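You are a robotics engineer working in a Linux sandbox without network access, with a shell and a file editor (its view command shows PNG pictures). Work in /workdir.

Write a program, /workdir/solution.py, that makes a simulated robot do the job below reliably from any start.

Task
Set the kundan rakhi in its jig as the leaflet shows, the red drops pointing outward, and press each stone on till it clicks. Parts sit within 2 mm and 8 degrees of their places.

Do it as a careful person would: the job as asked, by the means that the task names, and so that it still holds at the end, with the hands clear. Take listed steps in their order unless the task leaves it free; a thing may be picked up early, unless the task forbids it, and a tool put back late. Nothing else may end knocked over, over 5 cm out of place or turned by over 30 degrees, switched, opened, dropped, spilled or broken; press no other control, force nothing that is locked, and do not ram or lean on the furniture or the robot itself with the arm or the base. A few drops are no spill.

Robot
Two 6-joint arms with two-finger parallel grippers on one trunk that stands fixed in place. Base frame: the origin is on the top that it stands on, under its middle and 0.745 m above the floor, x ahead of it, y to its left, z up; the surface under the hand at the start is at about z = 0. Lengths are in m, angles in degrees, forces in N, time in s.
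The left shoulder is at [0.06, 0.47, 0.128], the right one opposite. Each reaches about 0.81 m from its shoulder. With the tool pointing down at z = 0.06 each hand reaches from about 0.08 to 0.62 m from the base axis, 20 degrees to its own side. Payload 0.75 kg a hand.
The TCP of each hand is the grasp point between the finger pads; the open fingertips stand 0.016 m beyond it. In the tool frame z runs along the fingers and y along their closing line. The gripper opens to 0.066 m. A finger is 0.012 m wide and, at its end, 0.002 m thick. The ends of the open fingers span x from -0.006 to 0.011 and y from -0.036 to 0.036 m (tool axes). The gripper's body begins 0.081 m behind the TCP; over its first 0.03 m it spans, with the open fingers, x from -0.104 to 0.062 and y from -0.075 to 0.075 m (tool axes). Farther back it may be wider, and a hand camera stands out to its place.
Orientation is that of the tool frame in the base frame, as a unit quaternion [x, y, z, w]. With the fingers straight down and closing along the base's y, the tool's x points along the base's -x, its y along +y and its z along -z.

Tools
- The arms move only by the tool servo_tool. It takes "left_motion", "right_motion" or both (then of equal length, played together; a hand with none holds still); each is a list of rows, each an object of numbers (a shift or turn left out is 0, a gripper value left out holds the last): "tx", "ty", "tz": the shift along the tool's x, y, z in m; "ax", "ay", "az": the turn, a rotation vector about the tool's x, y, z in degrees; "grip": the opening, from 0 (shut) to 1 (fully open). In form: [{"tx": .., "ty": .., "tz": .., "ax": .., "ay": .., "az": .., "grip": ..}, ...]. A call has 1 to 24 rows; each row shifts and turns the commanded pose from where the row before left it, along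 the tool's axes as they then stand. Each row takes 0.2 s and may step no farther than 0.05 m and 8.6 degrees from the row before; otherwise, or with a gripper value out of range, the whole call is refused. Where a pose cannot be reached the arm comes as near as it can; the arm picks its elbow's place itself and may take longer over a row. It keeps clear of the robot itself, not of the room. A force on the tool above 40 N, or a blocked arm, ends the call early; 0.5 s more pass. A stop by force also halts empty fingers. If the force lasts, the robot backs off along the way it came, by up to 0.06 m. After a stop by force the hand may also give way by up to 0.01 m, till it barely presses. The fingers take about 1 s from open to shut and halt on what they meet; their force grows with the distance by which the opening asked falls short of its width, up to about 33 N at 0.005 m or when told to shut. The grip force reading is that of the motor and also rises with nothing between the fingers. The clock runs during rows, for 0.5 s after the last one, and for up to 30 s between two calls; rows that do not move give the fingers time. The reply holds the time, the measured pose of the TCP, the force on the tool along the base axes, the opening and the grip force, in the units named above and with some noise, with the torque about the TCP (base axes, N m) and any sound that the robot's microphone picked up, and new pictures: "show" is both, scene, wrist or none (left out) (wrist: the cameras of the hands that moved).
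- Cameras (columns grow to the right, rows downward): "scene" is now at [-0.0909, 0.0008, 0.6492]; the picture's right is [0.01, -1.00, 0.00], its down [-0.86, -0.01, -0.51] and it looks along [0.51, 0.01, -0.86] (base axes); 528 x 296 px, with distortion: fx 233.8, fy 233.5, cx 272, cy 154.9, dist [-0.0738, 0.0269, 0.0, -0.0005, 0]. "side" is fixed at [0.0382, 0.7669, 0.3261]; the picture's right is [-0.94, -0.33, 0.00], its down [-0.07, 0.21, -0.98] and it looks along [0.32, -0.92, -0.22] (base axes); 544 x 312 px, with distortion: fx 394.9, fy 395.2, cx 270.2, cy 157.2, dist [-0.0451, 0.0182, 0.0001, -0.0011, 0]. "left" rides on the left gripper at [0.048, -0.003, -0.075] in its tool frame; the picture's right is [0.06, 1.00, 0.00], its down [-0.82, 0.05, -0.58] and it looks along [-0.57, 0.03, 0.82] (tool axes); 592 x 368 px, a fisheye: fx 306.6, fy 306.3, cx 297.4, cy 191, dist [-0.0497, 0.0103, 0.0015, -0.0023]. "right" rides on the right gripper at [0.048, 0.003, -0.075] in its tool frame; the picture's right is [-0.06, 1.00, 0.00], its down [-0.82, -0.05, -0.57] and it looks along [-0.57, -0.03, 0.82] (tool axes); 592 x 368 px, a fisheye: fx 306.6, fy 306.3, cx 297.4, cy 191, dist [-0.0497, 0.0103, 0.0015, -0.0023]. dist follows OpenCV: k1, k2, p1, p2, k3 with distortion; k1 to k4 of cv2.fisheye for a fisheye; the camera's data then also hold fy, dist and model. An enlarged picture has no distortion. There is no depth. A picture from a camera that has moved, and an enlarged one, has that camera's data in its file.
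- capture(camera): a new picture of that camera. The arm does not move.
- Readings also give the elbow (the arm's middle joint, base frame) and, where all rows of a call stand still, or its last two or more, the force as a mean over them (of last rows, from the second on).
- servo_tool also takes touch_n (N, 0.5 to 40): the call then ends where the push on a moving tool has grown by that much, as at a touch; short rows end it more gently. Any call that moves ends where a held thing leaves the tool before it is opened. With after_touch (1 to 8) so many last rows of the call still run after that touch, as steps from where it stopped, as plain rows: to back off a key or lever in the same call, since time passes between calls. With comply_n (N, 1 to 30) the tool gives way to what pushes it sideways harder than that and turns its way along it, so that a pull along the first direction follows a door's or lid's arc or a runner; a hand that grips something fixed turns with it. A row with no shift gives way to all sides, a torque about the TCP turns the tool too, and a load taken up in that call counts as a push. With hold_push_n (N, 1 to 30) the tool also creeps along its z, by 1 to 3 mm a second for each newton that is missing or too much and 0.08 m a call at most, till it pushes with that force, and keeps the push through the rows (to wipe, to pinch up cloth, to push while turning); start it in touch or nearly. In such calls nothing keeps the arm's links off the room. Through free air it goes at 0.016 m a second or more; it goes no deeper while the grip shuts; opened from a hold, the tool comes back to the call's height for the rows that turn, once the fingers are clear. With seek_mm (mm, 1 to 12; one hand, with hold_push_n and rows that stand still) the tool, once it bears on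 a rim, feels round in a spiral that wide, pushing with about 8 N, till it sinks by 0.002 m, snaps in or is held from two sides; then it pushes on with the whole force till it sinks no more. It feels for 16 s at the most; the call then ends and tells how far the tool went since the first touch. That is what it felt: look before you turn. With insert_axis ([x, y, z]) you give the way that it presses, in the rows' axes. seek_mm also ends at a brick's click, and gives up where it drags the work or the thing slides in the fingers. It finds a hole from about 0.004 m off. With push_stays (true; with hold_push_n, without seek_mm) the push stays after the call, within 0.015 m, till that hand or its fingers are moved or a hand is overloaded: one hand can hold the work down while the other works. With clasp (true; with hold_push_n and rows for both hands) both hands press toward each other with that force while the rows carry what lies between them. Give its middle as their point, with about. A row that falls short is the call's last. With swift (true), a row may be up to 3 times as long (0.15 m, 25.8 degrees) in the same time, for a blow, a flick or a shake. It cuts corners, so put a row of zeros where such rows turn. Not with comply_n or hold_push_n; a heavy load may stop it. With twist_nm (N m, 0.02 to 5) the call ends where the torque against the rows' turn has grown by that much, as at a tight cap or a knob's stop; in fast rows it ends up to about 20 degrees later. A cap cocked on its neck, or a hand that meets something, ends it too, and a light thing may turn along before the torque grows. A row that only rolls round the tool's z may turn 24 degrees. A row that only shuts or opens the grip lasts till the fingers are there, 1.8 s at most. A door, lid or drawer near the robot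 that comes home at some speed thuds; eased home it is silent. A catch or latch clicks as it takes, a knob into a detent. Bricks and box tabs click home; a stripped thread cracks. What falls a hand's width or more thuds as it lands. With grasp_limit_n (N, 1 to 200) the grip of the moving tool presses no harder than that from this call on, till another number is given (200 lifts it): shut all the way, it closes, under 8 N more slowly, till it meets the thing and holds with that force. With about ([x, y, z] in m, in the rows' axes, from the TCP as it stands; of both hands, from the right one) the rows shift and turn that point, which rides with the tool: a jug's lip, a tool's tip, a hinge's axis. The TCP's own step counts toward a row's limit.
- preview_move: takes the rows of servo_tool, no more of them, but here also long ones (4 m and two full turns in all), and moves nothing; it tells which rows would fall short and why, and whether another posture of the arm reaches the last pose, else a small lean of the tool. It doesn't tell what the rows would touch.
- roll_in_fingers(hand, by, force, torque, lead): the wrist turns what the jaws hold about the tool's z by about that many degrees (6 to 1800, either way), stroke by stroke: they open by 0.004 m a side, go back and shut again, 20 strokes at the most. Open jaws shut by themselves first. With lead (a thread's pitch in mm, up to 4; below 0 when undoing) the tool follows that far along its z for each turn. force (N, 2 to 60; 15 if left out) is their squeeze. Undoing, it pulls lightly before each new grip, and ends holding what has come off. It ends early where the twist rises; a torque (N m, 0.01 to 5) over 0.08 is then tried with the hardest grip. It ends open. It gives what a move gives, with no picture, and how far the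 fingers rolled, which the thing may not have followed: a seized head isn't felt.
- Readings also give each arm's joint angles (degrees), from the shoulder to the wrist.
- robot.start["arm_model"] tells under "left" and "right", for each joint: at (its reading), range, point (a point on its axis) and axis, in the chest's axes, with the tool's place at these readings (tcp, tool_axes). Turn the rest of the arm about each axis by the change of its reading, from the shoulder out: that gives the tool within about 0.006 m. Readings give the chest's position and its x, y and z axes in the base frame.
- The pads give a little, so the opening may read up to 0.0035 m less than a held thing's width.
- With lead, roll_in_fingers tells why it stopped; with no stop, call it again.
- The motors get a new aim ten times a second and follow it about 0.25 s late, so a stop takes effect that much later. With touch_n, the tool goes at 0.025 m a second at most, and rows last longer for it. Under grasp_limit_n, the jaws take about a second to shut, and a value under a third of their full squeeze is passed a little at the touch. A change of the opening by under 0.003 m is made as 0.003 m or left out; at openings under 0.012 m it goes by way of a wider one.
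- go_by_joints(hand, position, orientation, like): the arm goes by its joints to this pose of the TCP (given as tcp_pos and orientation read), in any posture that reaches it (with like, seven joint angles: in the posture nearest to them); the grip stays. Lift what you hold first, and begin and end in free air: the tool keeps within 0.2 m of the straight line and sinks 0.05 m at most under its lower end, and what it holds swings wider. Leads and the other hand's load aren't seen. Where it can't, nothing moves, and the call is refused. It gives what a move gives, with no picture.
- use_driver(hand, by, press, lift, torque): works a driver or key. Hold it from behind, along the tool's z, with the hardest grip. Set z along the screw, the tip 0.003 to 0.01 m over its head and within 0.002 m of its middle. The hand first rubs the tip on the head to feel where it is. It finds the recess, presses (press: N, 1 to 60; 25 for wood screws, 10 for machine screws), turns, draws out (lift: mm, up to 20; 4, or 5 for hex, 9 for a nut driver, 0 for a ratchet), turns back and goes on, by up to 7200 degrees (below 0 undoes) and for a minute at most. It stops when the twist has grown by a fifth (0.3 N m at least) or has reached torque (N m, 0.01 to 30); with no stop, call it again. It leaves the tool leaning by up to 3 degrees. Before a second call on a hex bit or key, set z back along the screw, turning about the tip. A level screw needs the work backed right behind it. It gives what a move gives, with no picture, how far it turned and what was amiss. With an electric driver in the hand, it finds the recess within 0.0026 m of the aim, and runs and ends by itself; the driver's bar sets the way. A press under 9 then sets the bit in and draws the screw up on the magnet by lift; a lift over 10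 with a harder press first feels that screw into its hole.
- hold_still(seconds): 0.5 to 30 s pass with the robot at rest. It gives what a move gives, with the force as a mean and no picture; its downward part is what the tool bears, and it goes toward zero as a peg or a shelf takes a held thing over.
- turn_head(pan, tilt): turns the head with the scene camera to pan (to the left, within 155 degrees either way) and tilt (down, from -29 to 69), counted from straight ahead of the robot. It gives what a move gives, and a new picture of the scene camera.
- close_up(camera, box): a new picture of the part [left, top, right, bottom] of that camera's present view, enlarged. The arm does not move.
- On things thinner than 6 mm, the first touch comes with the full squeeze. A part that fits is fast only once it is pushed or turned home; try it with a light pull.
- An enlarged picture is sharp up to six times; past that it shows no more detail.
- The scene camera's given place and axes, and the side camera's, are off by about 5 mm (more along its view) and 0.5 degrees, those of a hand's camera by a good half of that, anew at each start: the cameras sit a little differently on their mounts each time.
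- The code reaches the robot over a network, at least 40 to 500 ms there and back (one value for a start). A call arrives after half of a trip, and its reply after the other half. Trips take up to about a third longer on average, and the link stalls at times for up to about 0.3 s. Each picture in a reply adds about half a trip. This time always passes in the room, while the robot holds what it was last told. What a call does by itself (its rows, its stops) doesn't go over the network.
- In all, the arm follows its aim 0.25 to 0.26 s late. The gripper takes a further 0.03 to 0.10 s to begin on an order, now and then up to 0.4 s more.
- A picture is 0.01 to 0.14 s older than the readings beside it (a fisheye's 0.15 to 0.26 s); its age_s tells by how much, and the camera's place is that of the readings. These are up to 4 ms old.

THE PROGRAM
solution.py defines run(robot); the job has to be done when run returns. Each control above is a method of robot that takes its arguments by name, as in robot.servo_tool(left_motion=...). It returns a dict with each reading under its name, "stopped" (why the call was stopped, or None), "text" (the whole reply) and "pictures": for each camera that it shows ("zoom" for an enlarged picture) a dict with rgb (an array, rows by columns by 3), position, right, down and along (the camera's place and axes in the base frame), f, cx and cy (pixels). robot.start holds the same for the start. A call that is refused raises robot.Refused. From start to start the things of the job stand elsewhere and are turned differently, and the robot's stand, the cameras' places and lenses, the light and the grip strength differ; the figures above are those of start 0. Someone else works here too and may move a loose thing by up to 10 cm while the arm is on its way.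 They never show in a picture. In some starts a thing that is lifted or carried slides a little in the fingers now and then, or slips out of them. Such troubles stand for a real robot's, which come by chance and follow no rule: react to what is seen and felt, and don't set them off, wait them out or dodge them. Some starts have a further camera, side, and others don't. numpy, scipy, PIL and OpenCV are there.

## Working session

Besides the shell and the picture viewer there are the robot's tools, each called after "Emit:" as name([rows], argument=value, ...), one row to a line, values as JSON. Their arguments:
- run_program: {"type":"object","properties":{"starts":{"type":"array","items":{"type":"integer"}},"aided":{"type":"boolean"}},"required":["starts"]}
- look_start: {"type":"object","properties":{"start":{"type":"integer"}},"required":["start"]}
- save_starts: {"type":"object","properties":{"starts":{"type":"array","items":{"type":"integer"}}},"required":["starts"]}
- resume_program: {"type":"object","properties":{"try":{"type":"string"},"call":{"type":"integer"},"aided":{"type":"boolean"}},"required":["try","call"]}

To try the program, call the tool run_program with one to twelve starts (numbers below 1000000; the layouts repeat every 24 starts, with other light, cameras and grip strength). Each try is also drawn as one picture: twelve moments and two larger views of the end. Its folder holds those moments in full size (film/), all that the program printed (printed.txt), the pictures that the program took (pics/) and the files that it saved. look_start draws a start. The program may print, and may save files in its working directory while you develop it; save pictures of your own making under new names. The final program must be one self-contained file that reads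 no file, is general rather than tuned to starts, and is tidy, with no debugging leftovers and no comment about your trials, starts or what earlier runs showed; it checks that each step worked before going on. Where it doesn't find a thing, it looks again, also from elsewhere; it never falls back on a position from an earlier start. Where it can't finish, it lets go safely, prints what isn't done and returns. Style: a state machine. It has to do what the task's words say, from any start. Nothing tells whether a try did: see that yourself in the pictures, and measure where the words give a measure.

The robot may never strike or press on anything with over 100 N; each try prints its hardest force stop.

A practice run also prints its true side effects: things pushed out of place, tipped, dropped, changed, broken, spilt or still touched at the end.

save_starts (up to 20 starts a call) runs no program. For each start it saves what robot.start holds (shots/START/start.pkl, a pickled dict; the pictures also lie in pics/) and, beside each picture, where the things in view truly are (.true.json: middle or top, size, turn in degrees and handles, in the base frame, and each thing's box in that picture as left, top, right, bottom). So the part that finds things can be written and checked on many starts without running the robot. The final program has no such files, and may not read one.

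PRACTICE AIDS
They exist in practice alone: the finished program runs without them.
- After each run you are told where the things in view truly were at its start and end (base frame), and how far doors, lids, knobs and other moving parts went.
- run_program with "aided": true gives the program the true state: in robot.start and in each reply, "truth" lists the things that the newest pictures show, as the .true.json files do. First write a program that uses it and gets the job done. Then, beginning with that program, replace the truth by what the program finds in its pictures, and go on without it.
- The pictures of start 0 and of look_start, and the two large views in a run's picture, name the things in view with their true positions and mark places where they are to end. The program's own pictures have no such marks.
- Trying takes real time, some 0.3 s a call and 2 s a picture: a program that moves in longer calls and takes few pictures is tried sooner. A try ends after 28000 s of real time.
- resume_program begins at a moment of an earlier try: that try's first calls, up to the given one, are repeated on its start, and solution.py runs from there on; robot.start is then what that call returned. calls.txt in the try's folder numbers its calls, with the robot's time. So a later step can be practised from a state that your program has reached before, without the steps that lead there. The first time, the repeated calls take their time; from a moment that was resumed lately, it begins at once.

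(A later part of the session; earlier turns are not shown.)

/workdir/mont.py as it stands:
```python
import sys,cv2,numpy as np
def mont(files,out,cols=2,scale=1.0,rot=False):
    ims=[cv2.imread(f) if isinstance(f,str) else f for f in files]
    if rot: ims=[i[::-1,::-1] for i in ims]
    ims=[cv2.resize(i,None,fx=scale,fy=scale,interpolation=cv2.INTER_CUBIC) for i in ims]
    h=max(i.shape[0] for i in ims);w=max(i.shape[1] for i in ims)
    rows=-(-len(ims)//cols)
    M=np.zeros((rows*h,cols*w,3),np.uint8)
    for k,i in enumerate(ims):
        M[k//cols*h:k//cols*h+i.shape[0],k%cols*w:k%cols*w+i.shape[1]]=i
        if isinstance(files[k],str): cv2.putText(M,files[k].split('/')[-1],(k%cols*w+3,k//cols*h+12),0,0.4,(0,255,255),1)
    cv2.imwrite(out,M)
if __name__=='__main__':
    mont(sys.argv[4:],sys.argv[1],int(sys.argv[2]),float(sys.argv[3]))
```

```bash
cd /workdir; ls runs/006_start0; cat runs/006_start0/printed.txt
```

```text
calls.txt
film
film.png
log.pkl
pics
printed.txt
solution.py
right t 1.7 cmd [ 0.3  -0.25  0.25] err mm [ 0.8  1.9 -0.3] rot [-0.11  0.11 -0.34] F [6.2, 6.1, 3.6] w 0.0659 0.1 None
left t 3.1 cmd [0.298 0.065 0.15 ] err mm [ 0.1 -0.1  4.6] rot [-0.34 -0.23 -0.34] F [0.0, 0.1, 2.9] w 0.0659 0.1 None
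left t 4.8 cmd [0.318 0.065 0.075] err mm [ 0.2 -2.2  6.1] rot [-0.46 -0.34  0.11] F [1.4, -1.1, 4.1] w 0.0659 0.0 None
[190, 10, 410, 230] 667.5 287.9 495.2 (592, 592, 3)
left t 7.7 cmd [0.3121 0.0509 0.075 ] err mm [0.8 1.4 1.6] rot [ 0.11 -0.04  0.33] F [-6.3, 10.7, -1.0] w 0.0659 0.1 None
[190, 10, 410, 230] 667.5 287.9 495.2 (592, 592, 3)
left t 10.6 cmd [0.298 0.045 0.075] err mm [ 2.2 -1.1  1.5] rot [-0.16 -0.16  0.4 ] F [2.8, -3.5, 1.9] w 0.0659 0.0 None
[190, 10, 410, 230] 667.5 287.9 495.2 (592, 592, 3)
left t 13.6 cmd [0.2839 0.0509 0.075 ] err mm [ 1.8  0.1 -7.7] rot [0.89 0.24 0.28] F [7.3, -12.7, -0.8] w 0.0659 0.0 None
[190, 10, 410, 230] 667.5 287.9 495.2 (592, 592, 3)
left t 16.5 cmd [0.298 0.045 0.075] err mm [-2.1  0.1  1.4] rot [ 0.08 -0.24 -0.4 ] F [-5.5, 10.3, -1.3] w 0.0659 0.2 None
[190, 10, 410, 230] 667.5 287.9 495.2 (592, 592, 3)
left t 20.6 cmd [0.318 0.065 0.075] err mm [-0.7 -1.8 -6.6] rot [ 0.69  0.34 -0.23] F [7.1, -11.3, -0.1] w 0.0659 0.0 None
[190, 10, 410, 230] 667.5 287.9 495.2 (592, 592, 3)
left t 23.5 cmd [0.3121 0.0791 0.075 ] err mm [-0.5 -1.3 -7.4] rot [ 0.64  0.26 -0.33] F [7.0, -11.5, 0.0] w 0.0659 0.0 None
[190, 10, 410, 230] 667.5 287.9 495.2 (592, 592, 3)
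left t 26.5 cmd [0.298 0.085 0.075] err mm [ 1.8 -0.5 -6.6] rot [0.89 0.57 0.16] F [7.4, -11.7, -0.9] w 0.0659 0.0 None
[190, 10, 410, 230] 667.5 287.9 495.2 (592, 592, 3)
left t 30.2 cmd [0.298 0.065 0.12 ] err mm [ 0.3  1.9 -4.3] rot [0.46 0.34 0.46] F [-3.0, 6.0, -2.7] w 0.0659 0.0 None
left t 32.3 cmd [0.258 0.065 0.075] err mm [ 0.8 -0.4 -2.8] rot [ 0.58 -0.27  0.04] F [1.3, -7.9, 0.9] w 0.0659 0.0 None
[200, 60, 400, 260] 804.5 287.4 393.7 (592, 592, 3)
[250, 100, 350, 200] 1734.4 280.3 539.9 (592, 592, 3)
[150, 0, 450, 150] 451.2 289.3 515.7 (592, 592, 3)
[250, 0, 350, 200] 761.1 288.0 569.1 (592, 592, 3)
left t 36.0 cmd [0.298 0.065 0.12 ] err mm [0.7 3.  0.1] rot [ 0.23 -0.34  0.11] F [-5.5, 10.4, -2.4] w 0.0659 0.0 None
left t 37.2 cmd [0.318 0.065 0.075] err mm [ 0.3 -1.3  6.2] rot [-0.23 -0.46  0.  ] F [0.4, -1.7, 4.0] w 0.0659 0.1 None
hold [0.3184, 0.0635, 0.0808] [0.6, -1.2, 4.3] 39.0
hold [0.3184, 0.0635, 0.0808] [1.1, -1.1, 4.0] 40.9
hold [0.3184, 0.0636, 0.0808] [0.9, -1.1, 2.8] 42.7
hold [0.3184, 0.0636, 0.0808] [0.8, -2.3, 4.7] 44.5
left t 45.5 cmd [0.319 0.065 0.075] err mm [-0.5 -1.4  5.1] rot [-0.23 -0.34 -0.11] F [-1.9, 0.9, 2.1] w 0.0659 0.1 None
left t 46.6 cmd [0.32  0.065 0.075] err mm [-1.3 -1.   3.9] rot [-0.11 -0.34 -0.11] F [-2.4, 1.0, 2.3] w 0.0659 0.1 None
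left t 47.6 cmd [0.321 0.065 0.075] err mm [-1.2 -0.3  1.6] rot [ 0.11 -0.11 -0.11] F [-4.7, 6.3, 0.4] w 0.0659 0.1 None
left t 48.7 cmd [0.322 0.065 0.075] err mm [-1.3  0.2  1.8] rot [ 0.11 -0.11 -0.11] F [-4.0, 5.5, 1.7] w 0.0659 0.1 None
left t 49.8 cmd [0.323 0.065 0.075] err mm [-2.1  0.6  0.7] rot [ 0.23 -0.11 -0.11] F [-6.0, 9.1, -1.3] w 0.0659 0.1 None
left t 50.8 cmd [0.324 0.065 0.075] err mm [-1.8  1.   0.6] rot [ 0.23 -0.11 -0.11] F [-6.3, 10.1, -1.0] w 0.0659 0.1 None
left t 51.8 cmd [0.325 0.065 0.075] err mm [-2.4  0.4  1.3] rot [ 0.23 -0.11 -0.11] F [-6.0, 8.4, -1.2] w 0.0659 0.0 None
left t 52.9 cmd [0.326 0.065 0.075] err mm [-1.5  1.   0.8] rot [ 0.23 -0.11 -0.11] F [-6.5, 9.6, -0.9] w 0.0659 0.1 None
left t 53.9 cmd [0.328 0.065 0.075] err mm [-1.4  1.   1. ] rot [ 0.23 -0.11 -0.11] F [-6.3, 9.7, -1.1] w 0.0659 0.1 None
left t 55.0 cmd [0.33  0.065 0.075] err mm [-1.6  0.4  0.6] rot [ 0.23 -0.11 -0.11] F [-6.8, 10.4, -1.7] w 0.0659 0.1 None
[190, 10, 410, 230] 667.5 287.9 495.2 (592, 592, 3)
left t 56.5 cmd [0.328 0.065 0.075] err mm [0.5 0.4 0.9] rot [ 0.23 -0.11 -0.11] F [-4.4, 5.8, -0.4] w 0.0659 0.1 None
left t 57.5 cmd [0.326 0.065 0.075] err mm [2.5 0.5 0.9] rot [ 0.23 -0.11 -0.11] F [0.5, -1.5, 1.4] w 0.0659 0.0 None
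left t 58.6 cmd [0.324 0.065 0.075] err mm [ 3.1 -0.1  0.3] rot [ 0.23 -0.11 -0.11] F [3.7, -4.9, 1.1] w 0.0659 0.1 None
left t 59.6 cmd [0.322 0.065 0.075] err mm [ 2.5 -0.8 -0.4] rot [ 0.34  0.   -0.11] F [3.5, -5.5, 1.1] w 0.0659 0.1 None
left t 60.6 cmd [0.32  0.065 0.075] err mm [ 2.7 -0.1 -2.7] rot [ 0.57  0.23 -0.11] F [5.1, -8.1, 0.7] w 0.0659 0.1 None
left t 61.7 cmd [0.318 0.065 0.075] err mm [ 2.2 -0.1 -4.4] rot [ 0.69  0.34 -0.11] F [5.8, -9.0, 0.9] w 0.0659 0.0 None
[190, 10, 410, 230] 667.5 287.9 495.2 (592, 592, 3)
left t 63.2 cmd [0.316 0.065 0.075] err mm [ 2.2 -0.2 -6.2] rot [ 0.8   0.34 -0.11] F [7.4, -9.4, 0.0] w 0.0659 0.1 None
left t 64.2 cmd [0.314 0.065 0.075] err mm [ 1.9  0.  -8. ] rot [ 1.03  0.34 -0.11] F [6.4, -10.4, -1.3] w 0.0659 0.1 None
left t 65.3 cmd [0.312 0.065 0.075] err mm [ 1.9  0.4 -8.3] rot [ 1.15  0.46 -0.11] F [8.0, -11.5, -0.7] w 0.0659 0.1 None
left t 66.3 cmd [0.31  0.065 0.075] err mm [ 2.1  1.  -9.1] rot [ 1.15  0.46 -0.11] F [7.3, -12.0, -1.7] w 0.0659 0.0 None
left t 67.4 cmd [0.308 0.065 0.075] err mm [ 1.9  0.4 -8.6] rot [ 1.15  0.46 -0.11] F [7.3, -11.8, -1.1] w 0.0659 0.1 None
left t 68.6 cmd [0.306 0.065 0.075] err mm [ 1.7 -0.2 -8.9] rot [ 1.15  0.46 -0.11] F [7.1, -11.5, -1.9] w 0.0659 0.1 None
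[190, 10, 410, 230] 667.5 287.9 495.2 (592, 592, 3)
left t 70.1 cmd [0.31  0.065 0.075] err mm [-1.8  0.  -8.9] rot [ 1.15  0.46 -0.11] F [0.7, -3.1, -2.4] w 0.0659 0.0 None
left t 71.2 cmd [0.314 0.065 0.075] err mm [-2.3  1.9 -8.2] rot [1.15 0.46 0.  ] F [-2.0, 2.9, -3.9] w 0.0659 0.0 None
left t 72.2 cmd [0.318 0.065 0.075] err mm [-1.5  0.2 -3.6] rot [0.57 0.23 0.  ] F [-4.7, 7.2, -2.6] w 0.0659 0.0 None
[190, 10, 410, 230] 667.5 287.9 495.2 (592, 592, 3)
left t 73.7 cmd [0.318 0.066 0.075] err mm [-1.1 -0.5 -3.6] rot [ 0.57  0.23 -0.11] F [-1.8, 3.9, -1.2] w 0.0659 0.1 None
left t 74.8 cmd [0.318 0.067 0.075] err mm [-1.1 -1.4 -3.6] rot [ 0.57  0.23 -0.11] F [1.6, -4.1, -0.7] w 0.0659 0.1 None
left t 75.8 cmd [0.318 0.068 0.075] err mm [-0.6 -1.9 -3.9] rot [ 0.57  0.23 -0.11] F [4.1, -7.0, -0.1] w 0.0659 0.1 None
left t 76.8 cmd [0.318 0.069 0.075] err mm [ 0.3 -1.6 -4.5] rot [ 0.69  0.23 -0.11] F [6.5, -8.9, 0.6] w 0.0659 0.0 None
left t 78.0 cmd [0.318 0.07  0.075] err mm [-0.5 -1.2 -6.6] rot [ 0.92  0.34 -0.11] F [6.4, -10.3, 0.6] w 0.0659 0.1 None
left t 79.1 cmd [0.318 0.071 0.075] err mm [ 0.  -1.8 -6.8] rot [ 0.92  0.34 -0.11] F [6.7, -10.9, -1.5] w 0.0659 0.1 None
left t 80.1 cmd [0.318 0.072 0.075] err mm [-0.6 -1.1 -8.3] rot [ 1.15  0.46 -0.11] F [7.0, -12.1, -1.5] w 0.0659 0.1 None
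left t 81.2 cmd [0.318 0.073 0.075] err mm [-0.4 -1.3 -8.5] rot [ 1.15  0.46 -0.11] F [7.3, -11.9, -1.2] w 0.0659 0.0 None
left t 82.2 cmd [0.318 0.075 0.075] err mm [ 0.1 -1.5 -7.7] rot [ 1.03  0.46 -0.11] F [7.3, -11.0, -1.0] w 0.0659 0.0 None
left t 83.2 cmd [0.318 0.077 0.075] err mm [-0.4 -1.3 -7.7] rot [ 1.15  0.46 -0.11] F [7.8, -11.8, -1.5] w 0.0659 0.1 None
[190, 10, 410, 230] 667.5 287.9 495.2 (592, 592, 3)
left t 84.8 cmd [0.318 0.075 0.075] err mm [-0.2  1.  -7.7] rot [ 1.15  0.46 -0.11] F [3.0, -5.0, -2.8] w 0.0659 0.0 None
left t 85.8 cmd [0.318 0.073 0.075] err mm [-0.1  2.8 -7.5] rot [ 1.03  0.46 -0.11] F [-2.5, 3.2, -4.6] w 0.0659 0.1 None
left t 86.9 cmd [0.318 0.071 0.075] err mm [ 0.8  2.2 -4.2] rot [ 0.69  0.34 -0.11] F [-3.7, 5.7, -2.6] w 0.0659 0.0 None
left t 87.9 cmd [0.318 0.069 0.075] err mm [ 0.4  2.3 -2.4] rot [ 0.46  0.11 -0.11] F [-3.9, 7.8, -1.4] w 0.0659 0.0 None
left t 89.0 cmd [0.318 0.067 0.075] err mm [ 0.5  2.1 -0.3] rot [ 0.23 -0.11 -0.11] F [-5.4, 8.9, -1.5] w 0.0659 0.0 None
left t 90.0 cmd [0.318 0.065 0.075] err mm [0.4 2.7 0.9] rot [ 0.11 -0.11 -0.11] F [-6.3, 8.9, -0.8] w 0.0659 0.1 None
[190, 10, 410, 230] 667.5 287.9 495.2 (592, 592, 3)
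left t 91.5 cmd [0.318 0.063 0.075] err mm [1.  2.9 1.1] rot [ 0.11 -0.11 -0.11] F [-5.8, 10.0, -1.6] w 0.0659 0.1 None
left t 92.6 cmd [0.318 0.061 0.075] err mm [1.4 2.5 0.5] rot [ 0.23 -0.11 -0.11] F [-6.2, 10.6, -1.4] w 0.0659 0.1 None
left t 93.6 cmd [0.318 0.059 0.075] err mm [1.3 2.2 1.3] rot [ 0.23 -0.11  0.  ] F [-5.9, 10.1, -2.5] w 0.0659 0.0 None
left t 94.7 cmd [0.318 0.057 0.075] err mm [1.3 2.7 1. ] rot [ 0.23 -0.11  0.  ] F [-6.2, 10.2, -1.5] w 0.0659 0.0 None
left t 95.7 cmd [0.318 0.055 0.075] err mm [1.  2.8 0.8] rot [ 0.23 -0.11  0.  ] F [-5.3, 10.2, -1.0] w 0.0659 0.1 None
left t 96.7 cmd [0.318 0.053 0.075] err mm [0.9 1.7 0.5] rot [ 0.23 -0.11 -0.11] F [-4.8, 11.0, -1.3] w 0.0659 0.1 None
[190, 10, 410, 230] 667.5 287.9 495.2 (592, 592, 3)
left t 98.3 cmd [0.318 0.057 0.075] err mm [ 1.  -2.3  0.5] rot [ 0.23 -0.11 -0.11] F [3.2, -5.1, 1.4] w 0.0659 0.1 None
left t 99.3 cmd [0.318 0.061 0.075] err mm [-0.6 -1.3 -6.1] rot [0.92 0.34 0.  ] F [6.4, -10.2, -0.3] w 0.0659 0.0 None
left t 100.4 cmd [0.318 0.065 0.075] err mm [-0.3 -1.1 -8.8] rot [1.15 0.46 0.  ] F [7.3, -11.6, -1.7] w 0.0659 0.0 None
[190, 10, 410, 230] 667.5 287.9 495.2 (592, 592, 3)
left t 101.9 cmd [0.318 0.065 0.076] err mm [-0.4 -1.1 -8.6] rot [1.03 0.34 0.  ] F [7.4, -11.9, -0.7] w 0.0659 0.1 None
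left t 103.0 cmd [0.318 0.065 0.077] err mm [-0.4 -1.1 -9.2] rot [1.03 0.34 0.  ] F [6.7, -9.9, -3.3] w 0.0659 0.0 None
left t 104.0 cmd [0.318 0.065 0.078] err mm [ -0.6  -0.2 -10.3] rot [ 1.26  0.46 -0.11] F [2.8, -5.7, -3.8] w 0.0659 0.0 None
left t 105.0 cmd [0.318 0.065 0.079] err mm [ -0.7  -0.1 -11.3] rot [ 1.26  0.57 -0.11] F [3.1, -5.8, -3.2] w 0.0659 0.0 None
left t 106.1 cmd [0.318 0.065 0.08 ] err mm [ -0.7   0.  -11.3] rot [ 1.26  0.57 -0.11] F [3.5, -6.0, -3.9] w 0.0659 0.0 None
left t 107.1 cmd [0.318 0.065 0.081] err mm [ -1.2   0.3 -11.9] rot [ 1.26  0.57 -0.11] F [3.6, -5.1, -5.1] w 0.0659 0.1 None
left t 108.2 cmd [0.318 0.065 0.082] err mm [ -1.2   0.7 -11.5] rot [ 1.26  0.57 -0.11] F [2.7, -5.2, -5.6] w 0.0659 0.2 None
left t 109.2 cmd [0.318 0.065 0.083] err mm [ -1.6   0.8 -11.1] rot [ 1.26  0.57 -0.11] F [1.9, -4.5, -4.0] w 0.0659 0.1 None
left t 110.2 cmd [0.318 0.065 0.085] err mm [ -1.9   1.3 -12.5] rot [ 1.49  0.69 -0.11] F [0.3, -1.0, -4.5] w 0.0659 0.1 None
left t 111.2 cmd [0.318 0.065 0.087] err mm [ -2.3   1.9 -13.2] rot [ 1.6   0.8  -0.11] F [0.4, -0.5, -6.1] w 0.0659 0.0 None
[190, 10, 410, 230] 667.5 287.9 495.2 (592, 592, 3)
left t 112.8 cmd [0.318 0.065 0.085] err mm [ -2.2   1.9 -11.2] rot [ 1.6   0.8  -0.11] F [2.5, -3.0, -2.8] w 0.0659 0.1 None
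left t 113.8 cmd [0.318 0.065 0.083] err mm [-1.6  0.9 -9.1] rot [ 1.26  0.57 -0.11] F [2.1, -5.4, -1.7] w 0.0659 0.1 None
left t 114.8 cmd [0.318 0.065 0.081] err mm [-1.   0.2 -7. ] rot [ 1.15  0.46 -0.11] F [2.5, -4.5, -1.1] w 0.0659 0.0 None
left t 115.9 cmd [0.318 0.065 0.079] err mm [-0.5 -0.5 -5.2] rot [ 0.8   0.34 -0.11] F [4.0, -6.8, 0.2] w 0.0659 0.1 None
left t 116.9 cmd [0.318 0.065 0.077] err mm [ 0.2 -1.5 -3. ] rot [ 0.57  0.23 -0.11] F [4.6, -7.5, 1.4] w 0.0659 0.0 None
left t 118.0 cmd [0.318 0.065 0.075] err mm [ 0.1 -1.2 -2.5] rot [ 0.46  0.11 -0.11] F [5.4, -7.7, 1.2] w 0.0659 0.1 None
[190, 10, 410, 230] 667.5 287.9 495.2 (592, 592, 3)
left t 119.5 cmd [0.318 0.065 0.073] err mm [ 0.2 -1.8 -0.8] rot [ 0.34  0.   -0.11] F [3.6, -6.7, 1.2] w 0.0659 0.1 None
left t 120.5 cmd [0.318 0.065 0.071] err mm [ 0.4 -2.   0.1] rot [ 0.23 -0.11 -0.11] F [2.5, -4.8, 1.8] w 0.0659 0.0 None
left t 121.6 cmd [0.318 0.065 0.069] err mm [ 0.8 -2.   1.5] rot [ 0.11 -0.11 -0.11] F [2.1, -4.3, 2.4] w 0.0659 0.1 None
left t 122.6 cmd [0.318 0.065 0.067] err mm [ 0.4 -2.   2.5] rot [ 0.   -0.23 -0.11] F [2.6, -3.9, 2.0] w 0.0659 0.1 None
left t 123.7 cmd [0.318 0.065 0.065] err mm [ 0.7 -2.4  4.1] rot [-0.11 -0.34 -0.11] F [1.8, -3.5, 3.1] w 0.0659 0.0 None
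left t 124.7 cmd [0.318 0.065 0.063] err mm [ 0.5 -2.1  4.3] rot [-0.11 -0.34 -0.11] F [2.2, -3.8, 3.7] w 0.0659 0.1 None
[190, 10, 410, 230] 667.5 287.9 495.2 (592, 592, 3)
left t 126.2 cmd [0.318 0.065 0.067] err mm [ 0.  -1.5  0.5] rot [ 0.11 -0.23 -0.11] F [-1.6, 0.6, 0.5] w 0.0659 0.0 None
left t 127.2 cmd [0.318 0.065 0.071] err mm [-1.1  0.6 -3.6] rot [ 0.57  0.23 -0.11] F [-3.5, 4.0, -2.9] w 0.0659 0.2 None
left t 128.3 cmd [0.318 0.065 0.075] err mm [-1.3  0.9 -6. ] rot [ 0.92  0.34 -0.11] F [-3.5, 4.5, -3.3] w 0.0659 0.0 None
[190, 10, 410, 230] 667.5 287.9 495.2 (592, 592, 3)
```

```bash
cd /workdir; cat > kin.py <<'E'
import numpy as np
from scipy.spatial.transform import Rotation as Rot
J=[0,1,3,4,5,6]
class Chain:
    def __init__(s,m,chest):
        s.at=np.radians(np.array(m['at']))[J]; s.pt=np.array(m['point'])[J]+chest; ax=np.array(m['axis'])[J]; s.ax=ax/np.linalg.norm(ax,axis=1)[:,None]
        s.p0=np.array(m['tcp'])+chest; s.R0=Rot.from_matrix(np.array(m['tool_axes']).T).as_matrix()
    def fk(s,q,jac=False):
        R=np.eye(3);t=np.zeros(3);A=[];P=[]
        for i in range(6):
            A.append(R@s.ax[i]);P.append(R@s.pt[i]+t)
            Ri=Rot.from_rotvec(s.ax[i]*(q[i]-s.at[i])).as_matrix()
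            t=t+R@(s.pt[i]-Ri@s.pt[i]);R=R@Ri
        p=R@s.p0+t;Rt=R@s.R0
        if not jac: return p,Rt
        A=np.array(A);P=np.array(P)
        return p,Rt,np.vstack([np.cross(A,p-P).T,A.T])
    def ik(s,p,R,q):
        q=q.copy()
        for _ in range(30):
            pp,RR,Jm=s.fk(q,True)
            e=np.r_[p-pp,Rot.from_matrix(R@RR.T).as_rotvec()]
            dq=np.linalg.solve(Jm.T@Jm+1e-8*np.eye(6),Jm.T@e); q+=dq*min(1,0.3/(abs(dq).max()+1e-12))
            if abs(e).max()<1e-8: break
        return q
E
cat > an1.py <<'E'
import pickle,numpy as np
from kin import *
np.set_printoptions(precision=2,suppress=True,linewidth=200,floatmode='fixed',sign=' ')
log=pickle.load(open('runs/006_start0/log.pkl','rb'))
st=log[0][2]; C=Chain(st['arm_model']['left'],np.array(st['chest position']))
for n,kw,r,note in log[1:]:
    if 'left_tcp_pos' not in r: continue
    q=np.radians(np.array(r['left_joint angles']))[J]
    p,R=C.fk(q); mp=np.array(r['left_tcp_pos']); mR=Rot.from_quat(r['left_orientation']).as_matrix()
    qm=C.ik(mp,mR,q)
    if note and note[0] in('step',):
        qc=C.ik(note[1],note[2],q)
        print(((note[1]-[.318,.065,.075])*1e3).round(),'qc',np.degrees(qc)[[0,1,2,4]],'q',np.degrees(q),'lag',np.degrees(qc-q),'fk',(mp-p)*1e3)
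    else: print('fkerr',(mp-p)*1e3,Rot.from_matrix(mR@R.T).as_rotvec(degrees=True),np.degrees(q))
E
python3 an1.py
```

```text
fkerr [-0.30  0.14 -0.25] [-0.03  0.03 -0.08] [ 51.60  14.40  70.40   0.10  96.20  51.30]
fkerr [-0.57 -0.06 -0.12] [ 0.00  0.02 -0.09] [ 59.50  22.50  72.90   0.00  84.20  59.20]
fkerr [-0.26 -0.07  0.11] [-0.03 -0.03 -0.03] [ 57.60  27.80  78.70   0.00  73.00  57.70]
fkerr [-0.02 -0.15  0.13] [-0.03 -0.11 -0.11] [ 58.80  29.70  76.40   0.00  74.10  14.20]
fkerr [-0.22 -0.11 -0.32] [ 0.01  0.02 -0.01] [ 60.60  29.60  76.50  -0.10  73.70 -29.00]
fkerr [ 0.12  0.33 -0.20] [ 0.04 -0.04  0.00] [ 61.80  28.40  80.40  -0.20  72.10 -72.90]
fkerr [-0.26 -0.25  0.20] [-0.05 -0.12 -0.09] [ 61.00  29.20  77.30  -0.20  73.60 -29.30]
fkerr [-0.63  0.44 -0.47] [ 0.05  0.10 -0.04] [57.70 29.30 78.60 -0.10 72.80 57.50]
fkerr [-0.36  0.11 -0.14] [ 0.02 -0.08 -0.08] [  57.30   26.40   83.70    0.00   70.60  102.00]
fkerr [-0.18 -0.08  0.14] [-0.08 -0.01  0.12] [  58.10   24.40   86.90    0.00   69.80  148.10]
fkerr [-0.23  0.09 -0.05] [-0.06  0.09 -0.08] [ 59.40  24.10  77.90   0.00  78.60  59.90]
fkerr [-0.24  0.09 -0.69] [-0.06 -0.05 -0.04] [ 76.40  19.60  99.40 -34.90  59.10  94.10]
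fkerr [-0.08  0.53 -0.35] [ 0.03  0.04  0.05] [59.50 23.40 78.10 -0.40 78.50 59.60]
fkerr [-0.39 -0.04 -0.63] [ 0.01 -0.03  0.01] [57.60 27.70 78.70 -0.20 73.20 57.60]
fkerr [-0.44 -0.02 -0.19] [-0.10 -0.03  0.01] [57.60 27.80 78.70 -0.20 73.10 57.60]
fkerr [-0.44 -0.02 -0.19] [-0.10 -0.03  0.01] [57.60 27.80 78.70 -0.20 73.10 57.60]
fkerr [-0.44  0.08 -0.19] [-0.10 -0.03  0.01] [57.60 27.80 78.70 -0.20 73.10 57.60]
fkerr [-0.44  0.08 -0.19] [-0.10 -0.03  0.01] [57.60 27.80 78.70 -0.20 73.10 57.60]
[ 1.00  0.00  0.00] qc [ 57.39  28.22  79.19  72.62] q [57.60 27.90 78.70 -0.20 73.10 57.60] lag [-0.21  0.32  0.49  0.24 -0.48 -0.26] fk [-0.29  0.01 -0.05]
[ 2.00  0.00  0.00] qc [ 57.29  28.32  79.02  72.69] q [57.50 28.00 78.70 -0.20 73.10 57.50] lag [-0.21  0.32  0.32  0.24 -0.41 -0.26] fk [-0.75 -0.11 -0.41]
[ 3.00  0.00  0.00] qc [ 57.19  28.43  78.84  72.76] q [57.40 28.30 78.70 -0.10 73.10 57.30] lag [-0.21  0.13  0.14  0.14 -0.34 -0.16] fk [ 0.06  0.09 -0.18]
[ 4.00  0.00  0.00] qc [ 57.09  28.53  78.67  72.83] q [57.30 28.30 78.70 -0.10 73.10 57.20] lag [-0.21  0.23 -0.03  0.14 -0.27 -0.16] fk [ 0.25  0.14  0.02]
[ 5.00  0.00  0.00] qc [ 56.99  28.64  78.49  72.90] q [57.20 28.40 78.70 -0.10 73.10 57.10] lag [-0.21  0.24 -0.21  0.14 -0.20 -0.16] fk [-0.20  0.01 -0.24]
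[ 6.00  0.00  0.00] qc [ 56.89  28.74  78.31  72.97] q [57.10 28.50 78.60 -0.10 73.10 57.00] lag [-0.21  0.24 -0.29  0.14 -0.13 -0.16] fk [ 0.17  0.30 -0.00]
[ 7.00  0.00  0.00] qc [ 56.79  28.85  78.13  73.05] q [57.10 28.60 78.30 -0.10 73.30 56.90] lag [-0.31  0.25 -0.17  0.14 -0.25 -0.16] fk [ 0.18  0.30  0.04]
[ 8.00  0.00  0.00] qc [ 56.70  28.96  77.95  73.12] q [56.90 28.70 78.10 -0.10 73.30 56.70] lag [-0.20  0.26 -0.15  0.14 -0.18 -0.06] fk [ 0.17  0.74 -0.62]
[ 10.00   0.00   0.00] qc [ 56.50  29.17  77.59  73.27] q [56.60 28.90 77.80 -0.10 73.50 56.60] lag [-0.10  0.27 -0.21  0.14 -0.23 -0.15] fk [-0.19 -0.13 -0.24]
[ 12.00   0.00   0.00] qc [ 56.30  29.39  77.22  73.42] q [56.50 29.20 77.30 -0.10 73.60 56.40] lag [-0.20  0.19 -0.08  0.14 -0.18 -0.15] fk [-0.12  0.36 -0.60]
[ 10.00   0.00   0.00] qc [ 56.50  29.17  77.59  73.27] q [56.50 29.20 77.30 -0.10 73.70 56.40] lag [-0.00 -0.03  0.29  0.14 -0.43  0.05] fk [ 0.17  0.07 -0.30]
[ 8.00  0.00  0.00] qc [ 56.70  28.96  77.95  73.12] q [56.50 29.20 77.30 -0.10 73.70 56.40] lag [ 0.20 -0.24  0.65  0.14 -0.58  0.24] fk [ 0.17  0.17 -0.30]
[ 6.00  0.00  0.00] qc [ 56.89  28.74  78.31  72.97] q [56.70 29.20 77.40 -0.10 73.50 56.60] lag [ 0.19 -0.46  0.91  0.14 -0.53  0.24] fk [ 0.07  0.67 -0.40]
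[ 4.00  0.00  0.00] qc [ 57.09  28.53  78.67  72.83] q [57.00 29.20 77.60 -0.10 73.50 56.80] lag [ 0.09 -0.67  1.07  0.14 -0.67  0.24] fk [ 0.15  0.53 -0.10]
[ 2.00  0.00  0.00] qc [ 57.29  28.32  79.02  72.69] q [57.10 29.20 78.10 -0.10 73.30 57.00] lag [ 0.19 -0.88  0.92  0.14 -0.61  0.24] fk [ 0.04  0.17  0.09]
[ 0.00  0.00  0.00] qc [ 57.49  28.11  79.37  72.55] q [57.40 29.20 78.40 -0.10 73.20 57.30] lag [ 0.09 -1.09  0.97  0.14 -0.65  0.14] fk [ 0.29  0.55 -0.12]
[-2.00  0.00  0.00] qc [ 57.70  27.91  79.71  72.41] q [57.60 29.10 78.80 -0.10 72.90 57.50] lag [ 0.10 -1.19  0.91  0.14 -0.49  0.14] fk [ 0.19  0.61 -0.77]
[-4.00  0.00  0.00] qc [ 57.90  27.70  80.06  72.27] q [57.80 29.10 79.20 -0.10 72.80 57.70] lag [ 0.10 -1.40  0.86  0.14 -0.53  0.14] fk [ 0.21  0.27 -0.59]
[-6.00  0.00  0.00] qc [ 58.10  27.50  80.39  72.13] q [57.90 29.00 79.60 -0.10 72.70 57.90] lag [ 0.20 -1.50  0.79  0.14 -0.57  0.15] fk [-0.23 -0.24  0.24]
[-8.00  0.00  0.00] qc [ 58.31  27.30  80.73  72.00] q [58.10 28.70 80.10 -0.20 72.40 58.10] lag [ 0.21 -1.40  0.63  0.24 -0.40  0.15] fk [-0.26  0.04 -0.59]
[-10.00   0.00   0.00] qc [ 58.51  27.10  81.06  71.87] q [58.40 28.60 80.20 -0.20 72.40 58.30] lag [ 0.11 -1.50  0.86  0.24 -0.53  0.16] fk [-0.13  0.41 -0.44]
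[-12.00   0.00   0.00] qc [ 58.72  26.90  81.39  71.73] q [58.60 28.50 80.50 -0.20 72.20 58.50] lag [ 0.12 -1.60  0.89  0.24 -0.47  0.16] fk [-0.52  0.04 -0.09]
[-8.00  0.00  0.00] qc [ 58.31  27.30  80.73  72.00] q [58.60 28.50 80.50 -0.20 72.20 58.40] lag [-0.29 -1.20  0.23  0.24 -0.20 -0.15] fk [-0.02  0.24 -0.09]
[-4.00  0.00  0.00] qc [ 57.90  27.70  80.06  72.27] q [58.10 28.50 80.30 -0.10 72.40 58.10] lag [-0.20 -0.80 -0.24  0.14 -0.13 -0.26] fk [ 0.05  0.42 -0.38]
[ 0.00  0.00  0.00] qc [ 57.49  28.11  79.37  72.55] q [57.70 28.50 79.40 -0.10 72.70 57.70] lag [-0.21 -0.39 -0.03  0.14 -0.15 -0.26] fk [ 0.13 -0.02 -0.22]
[ 0.00  1.00  0.00] qc [ 57.43  27.95  79.64  72.44] q [57.70 28.50 79.40 -0.10 72.70 57.60] lag [-0.27 -0.55  0.24  0.14 -0.26 -0.22] fk [ 0.53  0.28 -0.22]
[ 0.00  2.00  0.00] qc [ 57.37  27.79  79.91  72.33] q [57.60 28.50 79.40 -0.10 72.70 57.60] lag [-0.23 -0.71  0.51  0.14 -0.37 -0.29] fk [-0.17 -0.07 -0.22]
[ 0.00  3.00  0.00] qc [ 57.30  27.63  80.18  72.22] q [57.60 28.50 79.40 -0.10 72.70 57.50] lag [-0.30 -0.87  0.78  0.14 -0.48 -0.25] fk [ 0.33  0.43 -0.52]
[ 0.00  4.00  0.00] qc [ 57.24  27.47  80.45  72.11] q [57.40 28.50 79.50 -0.10 72.70 57.30] lag [-0.16 -1.03  0.95  0.14 -0.59 -0.12] fk [ 0.09  0.40 -0.62]
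[ 0.00  5.00  0.00] qc [ 57.17  27.31  80.72  72.00] q [57.40 28.50 80.00 -0.10 72.40 57.30] lag [-0.23 -1.19  0.72  0.14 -0.40 -0.18] fk [ 0.11  0.52 -0.25]
[ 0.00  6.00  0.00] qc [ 57.11  27.15  80.98  71.90] q [57.30 28.50 80.00 -0.10 72.40 57.20] lag [-0.19 -1.35  0.98  0.14 -0.50 -0.15] fk [-0.09  0.47 -0.45]
[ 0.00  7.00  0.00] qc [ 57.04  26.99  81.25  71.79] q [57.30 28.40 80.50 -0.10 72.30 57.10] lag [-0.26 -1.41  0.75  0.14 -0.51 -0.12] fk [ 0.46  0.38 -0.32]
[ 0.00  8.00  0.00] qc [ 56.97  26.83  81.51  71.69] q [57.20 28.30 80.70 -0.10 72.20 57.10] lag [-0.23 -1.47  0.81  0.14 -0.51 -0.18] fk [ 0.28  0.25 -0.37]
[  0.00  10.00   0.00] qc [ 56.84  26.52  82.04  71.48] q [57.00 28.00 81.00 -0.10 72.10 56.90] lag [-0.16 -1.48  1.04  0.14 -0.62 -0.11] fk [-0.13  0.40 -0.58]
[  0.00  12.00   0.00] qc [ 56.71  26.20  82.56  71.27] q [56.90 27.60 81.60 -0.10 71.90 56.70] lag [-0.19 -1.40  0.96  0.14 -0.63 -0.05] fk [-0.23  0.47 -0.93]
[  0.00  10.00   0.00] qc [ 56.84  26.52  82.04  71.48] q [56.80 27.60 81.70 -0.10 71.90 56.70] lag [ 0.04 -1.08  0.34  0.14 -0.42  0.09] fk [-0.43 -0.11 -0.45]
[ 0.00  8.00  0.00] qc [ 56.97  26.83  81.51  71.69] q [56.90 27.60 81.60 -0.10 71.90 56.70] lag [ 0.07 -0.77 -0.09  0.14 -0.21  0.22] fk [ 0.07  0.57 -0.73]
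[ 0.00  6.00  0.00] qc [ 57.11  27.15  80.98  71.90] q [56.90 27.60 81.00 -0.10 72.20 56.90] lag [ 0.21 -0.45 -0.02  0.14 -0.30  0.15] fk [-0.15 -0.30 -0.39]
[ 0.00  4.00  0.00] qc [ 57.24  27.47  80.45  72.11] q [57.10 27.60 80.60 -0.10 72.20 57.00] lag [ 0.14 -0.13 -0.15  0.14 -0.09  0.18] fk [-0.28  0.43 -0.56]
[ 0.00  2.00  0.00] qc [ 57.37  27.79  79.91  72.33] q [57.30 27.60 80.20 -0.10 72.40 57.20] lag [ 0.07  0.19 -0.29  0.14 -0.07  0.11] fk [ 0.48  0.26 -0.45]
[ 0.00  0.00  0.00] qc [ 57.49  28.11  79.37  72.55] q [57.30 27.70 79.70 -0.10 72.60 57.30] lag [ 0.19  0.41 -0.33  0.14 -0.05  0.14] fk [-0.56  0.32 -0.91]
[ 0.00 -2.00  0.00] qc [ 57.62  28.44  78.82  72.77] q [57.40 28.10 79.10 -0.10 72.90 57.30] lag [ 0.22  0.34 -0.28  0.14 -0.13  0.27] fk [-0.13  0.34 -0.36]
[ 0.00 -4.00  0.00] qc [ 57.75  28.77  78.27  72.99] q [57.60 28.60 78.40 -0.10 73.20 57.50] lag [ 0.15  0.17 -0.13  0.14 -0.21  0.19] fk [ 0.60  0.54 -0.26]
[ 0.00 -6.00  0.00] qc [ 57.87  29.10  77.71  73.22] q [57.70 28.90 77.70 -0.10 73.50 57.60] lag [ 0.17  0.20  0.01  0.14 -0.28  0.22] fk [ 0.05  0.54 -0.44]
[ 0.00 -8.00  0.00] qc [ 58.00  29.43  77.15  73.45] q [57.80 29.20 77.30 -0.10 73.60 57.80] lag [ 0.20  0.23 -0.15  0.14 -0.15  0.15] fk [ 0.03  0.65 -0.20]
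[  0.00 -10.00   0.00] qc [ 58.12  29.77  76.58  73.68] q [57.90 29.50 76.80 -0.10 73.80 57.90] lag [ 0.22  0.27 -0.22  0.14 -0.12  0.17] fk [-0.35  0.48 -0.37]
[  0.00 -12.00   0.00] qc [ 58.25  30.10  76.01  73.92] q [58.10 29.90 76.20 -0.10 74.00 58.10] lag [ 0.15  0.20 -0.19  0.14 -0.08  0.09] fk [-0.02 -0.10 -0.27]
[ 0.00 -8.00  0.00] qc [ 58.00  29.43  77.15  73.45] q [58.10 29.90 76.20 -0.10 74.00 58.10] lag [-0.10 -0.47  0.95  0.14 -0.55 -0.15] fk [ 0.08 -0.10 -0.27]
[ 0.00 -4.00  0.00] qc [ 57.75  28.77  78.27  72.99] q [58.00 29.90 77.50 -0.10 73.50 57.90] lag [-0.25 -1.13  0.77  0.14 -0.51 -0.21] fk [ 0.27  0.42 -0.38]
[ 0.00  0.00  0.00] qc [ 57.49  28.11  79.37  72.55] q [57.70 29.70 78.50 -0.10 73.10 57.60] lag [-0.21 -1.59  0.87  0.14 -0.55 -0.16] fk [ 0.29  0.33  0.18]
[ 0.00  0.00  1.00] qc [ 57.49  28.05  79.27  72.71] q [57.70 29.50 78.50 -0.10 73.10 57.60] lag [-0.21 -1.45  0.77  0.14 -0.39 -0.16] fk [ 0.07  0.51 -0.30]
[ 0.00  0.00  2.00] qc [ 57.49  27.99  79.17  72.86] q [57.70 29.50 78.50 -0.10 73.10 57.60] lag [-0.21 -1.51  0.67  0.14 -0.24 -0.16] fk [ 0.07  0.51  0.10]
[ 0.00  0.00  3.00] qc [ 57.49  27.93  79.07  73.02] q [57.70 29.50 78.50 -0.10 73.30 57.60] lag [-0.21 -1.57  0.57  0.14 -0.28 -0.16] fk [ 0.24  0.82 -0.01]
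[ 0.00  0.00  4.00] qc [ 57.49  27.88  78.97  73.18] q [57.70 29.50 78.50 -0.10 73.40 57.60] lag [-0.21 -1.62  0.47  0.14 -0.22 -0.16] fk [ 0.33  0.63 -0.02]
[ 0.00  0.00  5.00] qc [ 57.49  27.82  78.87  73.34] q [57.70 29.40 78.50 -0.10 73.50 57.60] lag [-0.21 -1.58  0.37  0.14 -0.16 -0.16] fk [ 0.46  0.52  0.14]
[ 0.00  0.00  6.00] qc [ 57.49  27.76  78.76  73.51] q [57.70 29.30 78.50 -0.10 73.70 57.60] lag [-0.21 -1.54  0.26  0.14 -0.19 -0.16] fk [ 0.28  0.32 -0.32]
[ 0.00  0.00  7.00] qc [ 57.49  27.70  78.66  73.67] q [57.70 29.10 78.50 -0.10 73.80 57.60] lag [-0.21 -1.40  0.16  0.14 -0.13 -0.16] fk [ 0.35  0.60 -0.60]
[ 0.00  0.00  8.00] qc [ 57.49  27.65  78.56  73.83] q [57.70 29.00 78.50 -0.10 73.90 57.60] lag [-0.21 -1.35  0.06  0.14 -0.07 -0.16] fk [ 0.09  0.48 -0.04]
[  0.00   0.00  10.00] qc [ 57.49  27.53  78.35  74.15] q [57.70 29.00 78.40 -0.10 74.30 57.60] lag [-0.21 -1.47 -0.05  0.14 -0.15 -0.16] fk [ 0.26  0.23  0.03]
[  0.00   0.00  12.00] qc [ 57.49  27.42  78.13  74.47] q [57.70 28.90 78.30 -0.10 74.70 57.60] lag [-0.21 -1.48 -0.17  0.14 -0.23 -0.16] fk [ 0.29  0.16 -0.04]
[  0.00   0.00  10.00] qc [ 57.49  27.53  78.35  74.15] q [57.70 28.90 78.30 -0.10 74.70 57.60] lag [-0.21 -1.37  0.05  0.14 -0.55 -0.16] fk [ 0.39  0.16 -0.04]
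[ 0.00  0.00  8.00] qc [ 57.49  27.65  78.56  73.83] q [57.70 28.90 78.30 -0.10 74.30 57.60] lag [-0.21 -1.25  0.26  0.14 -0.47 -0.16] fk [ 0.24  0.34  0.10]
[ 0.00  0.00  6.00] qc [ 57.49  27.76  78.76  73.51] q [57.70 28.90 78.30 -0.10 74.10 57.60] lag [-0.21 -1.14  0.46  0.14 -0.59 -0.16] fk [ 0.47  0.23  0.22]
[ 0.00  0.00  4.00] qc [ 57.49  27.88  78.97  73.18] q [57.70 28.80 78.30 -0.10 73.80 57.60] lag [-0.21 -0.92  0.67  0.14 -0.62 -0.16] fk [ 0.36  0.49 -0.80]
[ 0.00  0.00  2.00] qc [ 57.49  27.99  79.17  72.86] q [57.60 28.80 78.30 -0.10 73.50 57.60] lag [-0.11 -0.81  0.87  0.14 -0.64 -0.16] fk [-0.21 -0.07 -0.59]
[ 0.00  0.00  0.00] qc [ 57.49  28.11  79.37  72.55] q [57.60 28.80 78.60 -0.10 73.10 57.60] lag [-0.11 -0.69  0.77  0.14 -0.55 -0.16] fk [-0.24  0.13 -0.58]
[ 0.00  0.00 -2.00] qc [ 57.49  28.24  79.56  72.23] q [57.60 28.80 78.70 -0.10 72.80 57.60] lag [-0.11 -0.56  0.86  0.14 -0.57 -0.16] fk [-0.43 -0.01 -0.38]
[ 0.00  0.00 -4.00] qc [ 57.49  28.36  79.76  71.91] q [57.60 28.80 78.90 -0.10 72.50 57.60] lag [-0.11 -0.44  0.86  0.14 -0.59 -0.16] fk [-0.25 -0.19 -0.48]
[ 0.00  0.00 -6.00] qc [ 57.49  28.49  79.95  71.60] q [57.60 28.80 79.00 -0.10 72.20 57.60] lag [-0.11 -0.31  0.95  0.14 -0.60 -0.16] fk [-0.14  0.27 -0.58]
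[ 0.00  0.00 -8.00] qc [ 57.49  28.61  80.13  71.28] q [57.60 28.80 79.30 -0.10 71.90 57.60] lag [-0.11 -0.19  0.83  0.14 -0.62 -0.16] fk [-0.28 -0.14 -0.09]
[  0.00   0.00 -10.00] qc [ 57.49  28.74  80.32  70.97] q [57.60 28.80 79.30 -0.10 71.60 57.60] lag [-0.11 -0.06  1.02  0.14 -0.63 -0.16] fk [-0.54  0.34 -0.49]
[  0.00   0.00 -12.00] qc [ 57.49  28.88  80.50  70.65] q [57.60 28.80 79.60 -0.10 71.30 57.60] lag [-0.11  0.08  0.90  0.14 -0.65 -0.16] fk [-0.47  0.23 -0.80]
[ 0.00  0.00 -8.00] qc [ 57.49  28.61  80.13  71.28] q [57.60 28.80 79.60 -0.10 71.50 57.60] lag [-0.11 -0.19  0.53  0.14 -0.22 -0.16] fk [-0.60  0.24 -0.59]
[ 0.00  0.00 -4.00] qc [ 57.49  28.36  79.76  71.91] q [57.60 28.80 79.60 -0.10 72.20 57.60] lag [-0.11 -0.44  0.16  0.14 -0.29 -0.16] fk [-0.39  0.28 -0.70]
[ 0.00  0.00  0.00] qc [ 57.49  28.11  79.37  72.55] q [57.60 28.80 79.30 -0.10 72.80 57.60] lag [-0.11 -0.69  0.07  0.14 -0.25 -0.16] fk [-0.30  0.11 -0.61]
```

```bash
cd /workdir; python3 - <<'E'
import pickle,numpy as np,cv2
from mont import mont
log=pickle.load(open('runs/006_start0/log.pkl','rb'))
ims=[r['pictures']['zoom']['rgb'][...,::-1] for n,kw,r,note in log if n=='close_up']
print(len(ims))
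mont(ims[:8]+[ims[10]],'/tmp/a.png',3,0.8)
mont([ims[8],ims[9]],'/tmp/b.png',2,1.4)
np.set_printoptions(precision=3,suppress=True,linewidth=200)
w=[]
for n,kw,r,note in log:
    if note and note[0]=='step' and 'left_tcp_pos' in r:
        p=r['left_tcp_pos']; w.append(np.degrees(np.arctan2(0.47-p[1],p[0]-0.06)))
print(np.sort(np.array(w)))
E
```

```text
24
[56.424 56.431 56.441 56.579 56.601 56.787 56.803 56.806 56.843 56.887 56.904 56.938 57.015 57.016 57.037 57.052 57.107 57.172 57.18  57.186 57.218 57.23  57.287 57.287 57.307 57.317 57.34  57.343
 57.457 57.491 57.494 57.495 57.541 57.549 57.568 57.572 57.574 57.574 57.575 57.575 57.577 57.577 57.578 57.58  57.584 57.584 57.585 57.589 57.589 57.589 57.596 57.597 57.602 57.602 57.603 57.605
 57.61  57.611 57.612 57.612 57.612 57.613 57.64  57.708 57.713 57.857 57.89  57.898 58.019 58.035 58.05  58.06  58.299 58.498 58.562]
```

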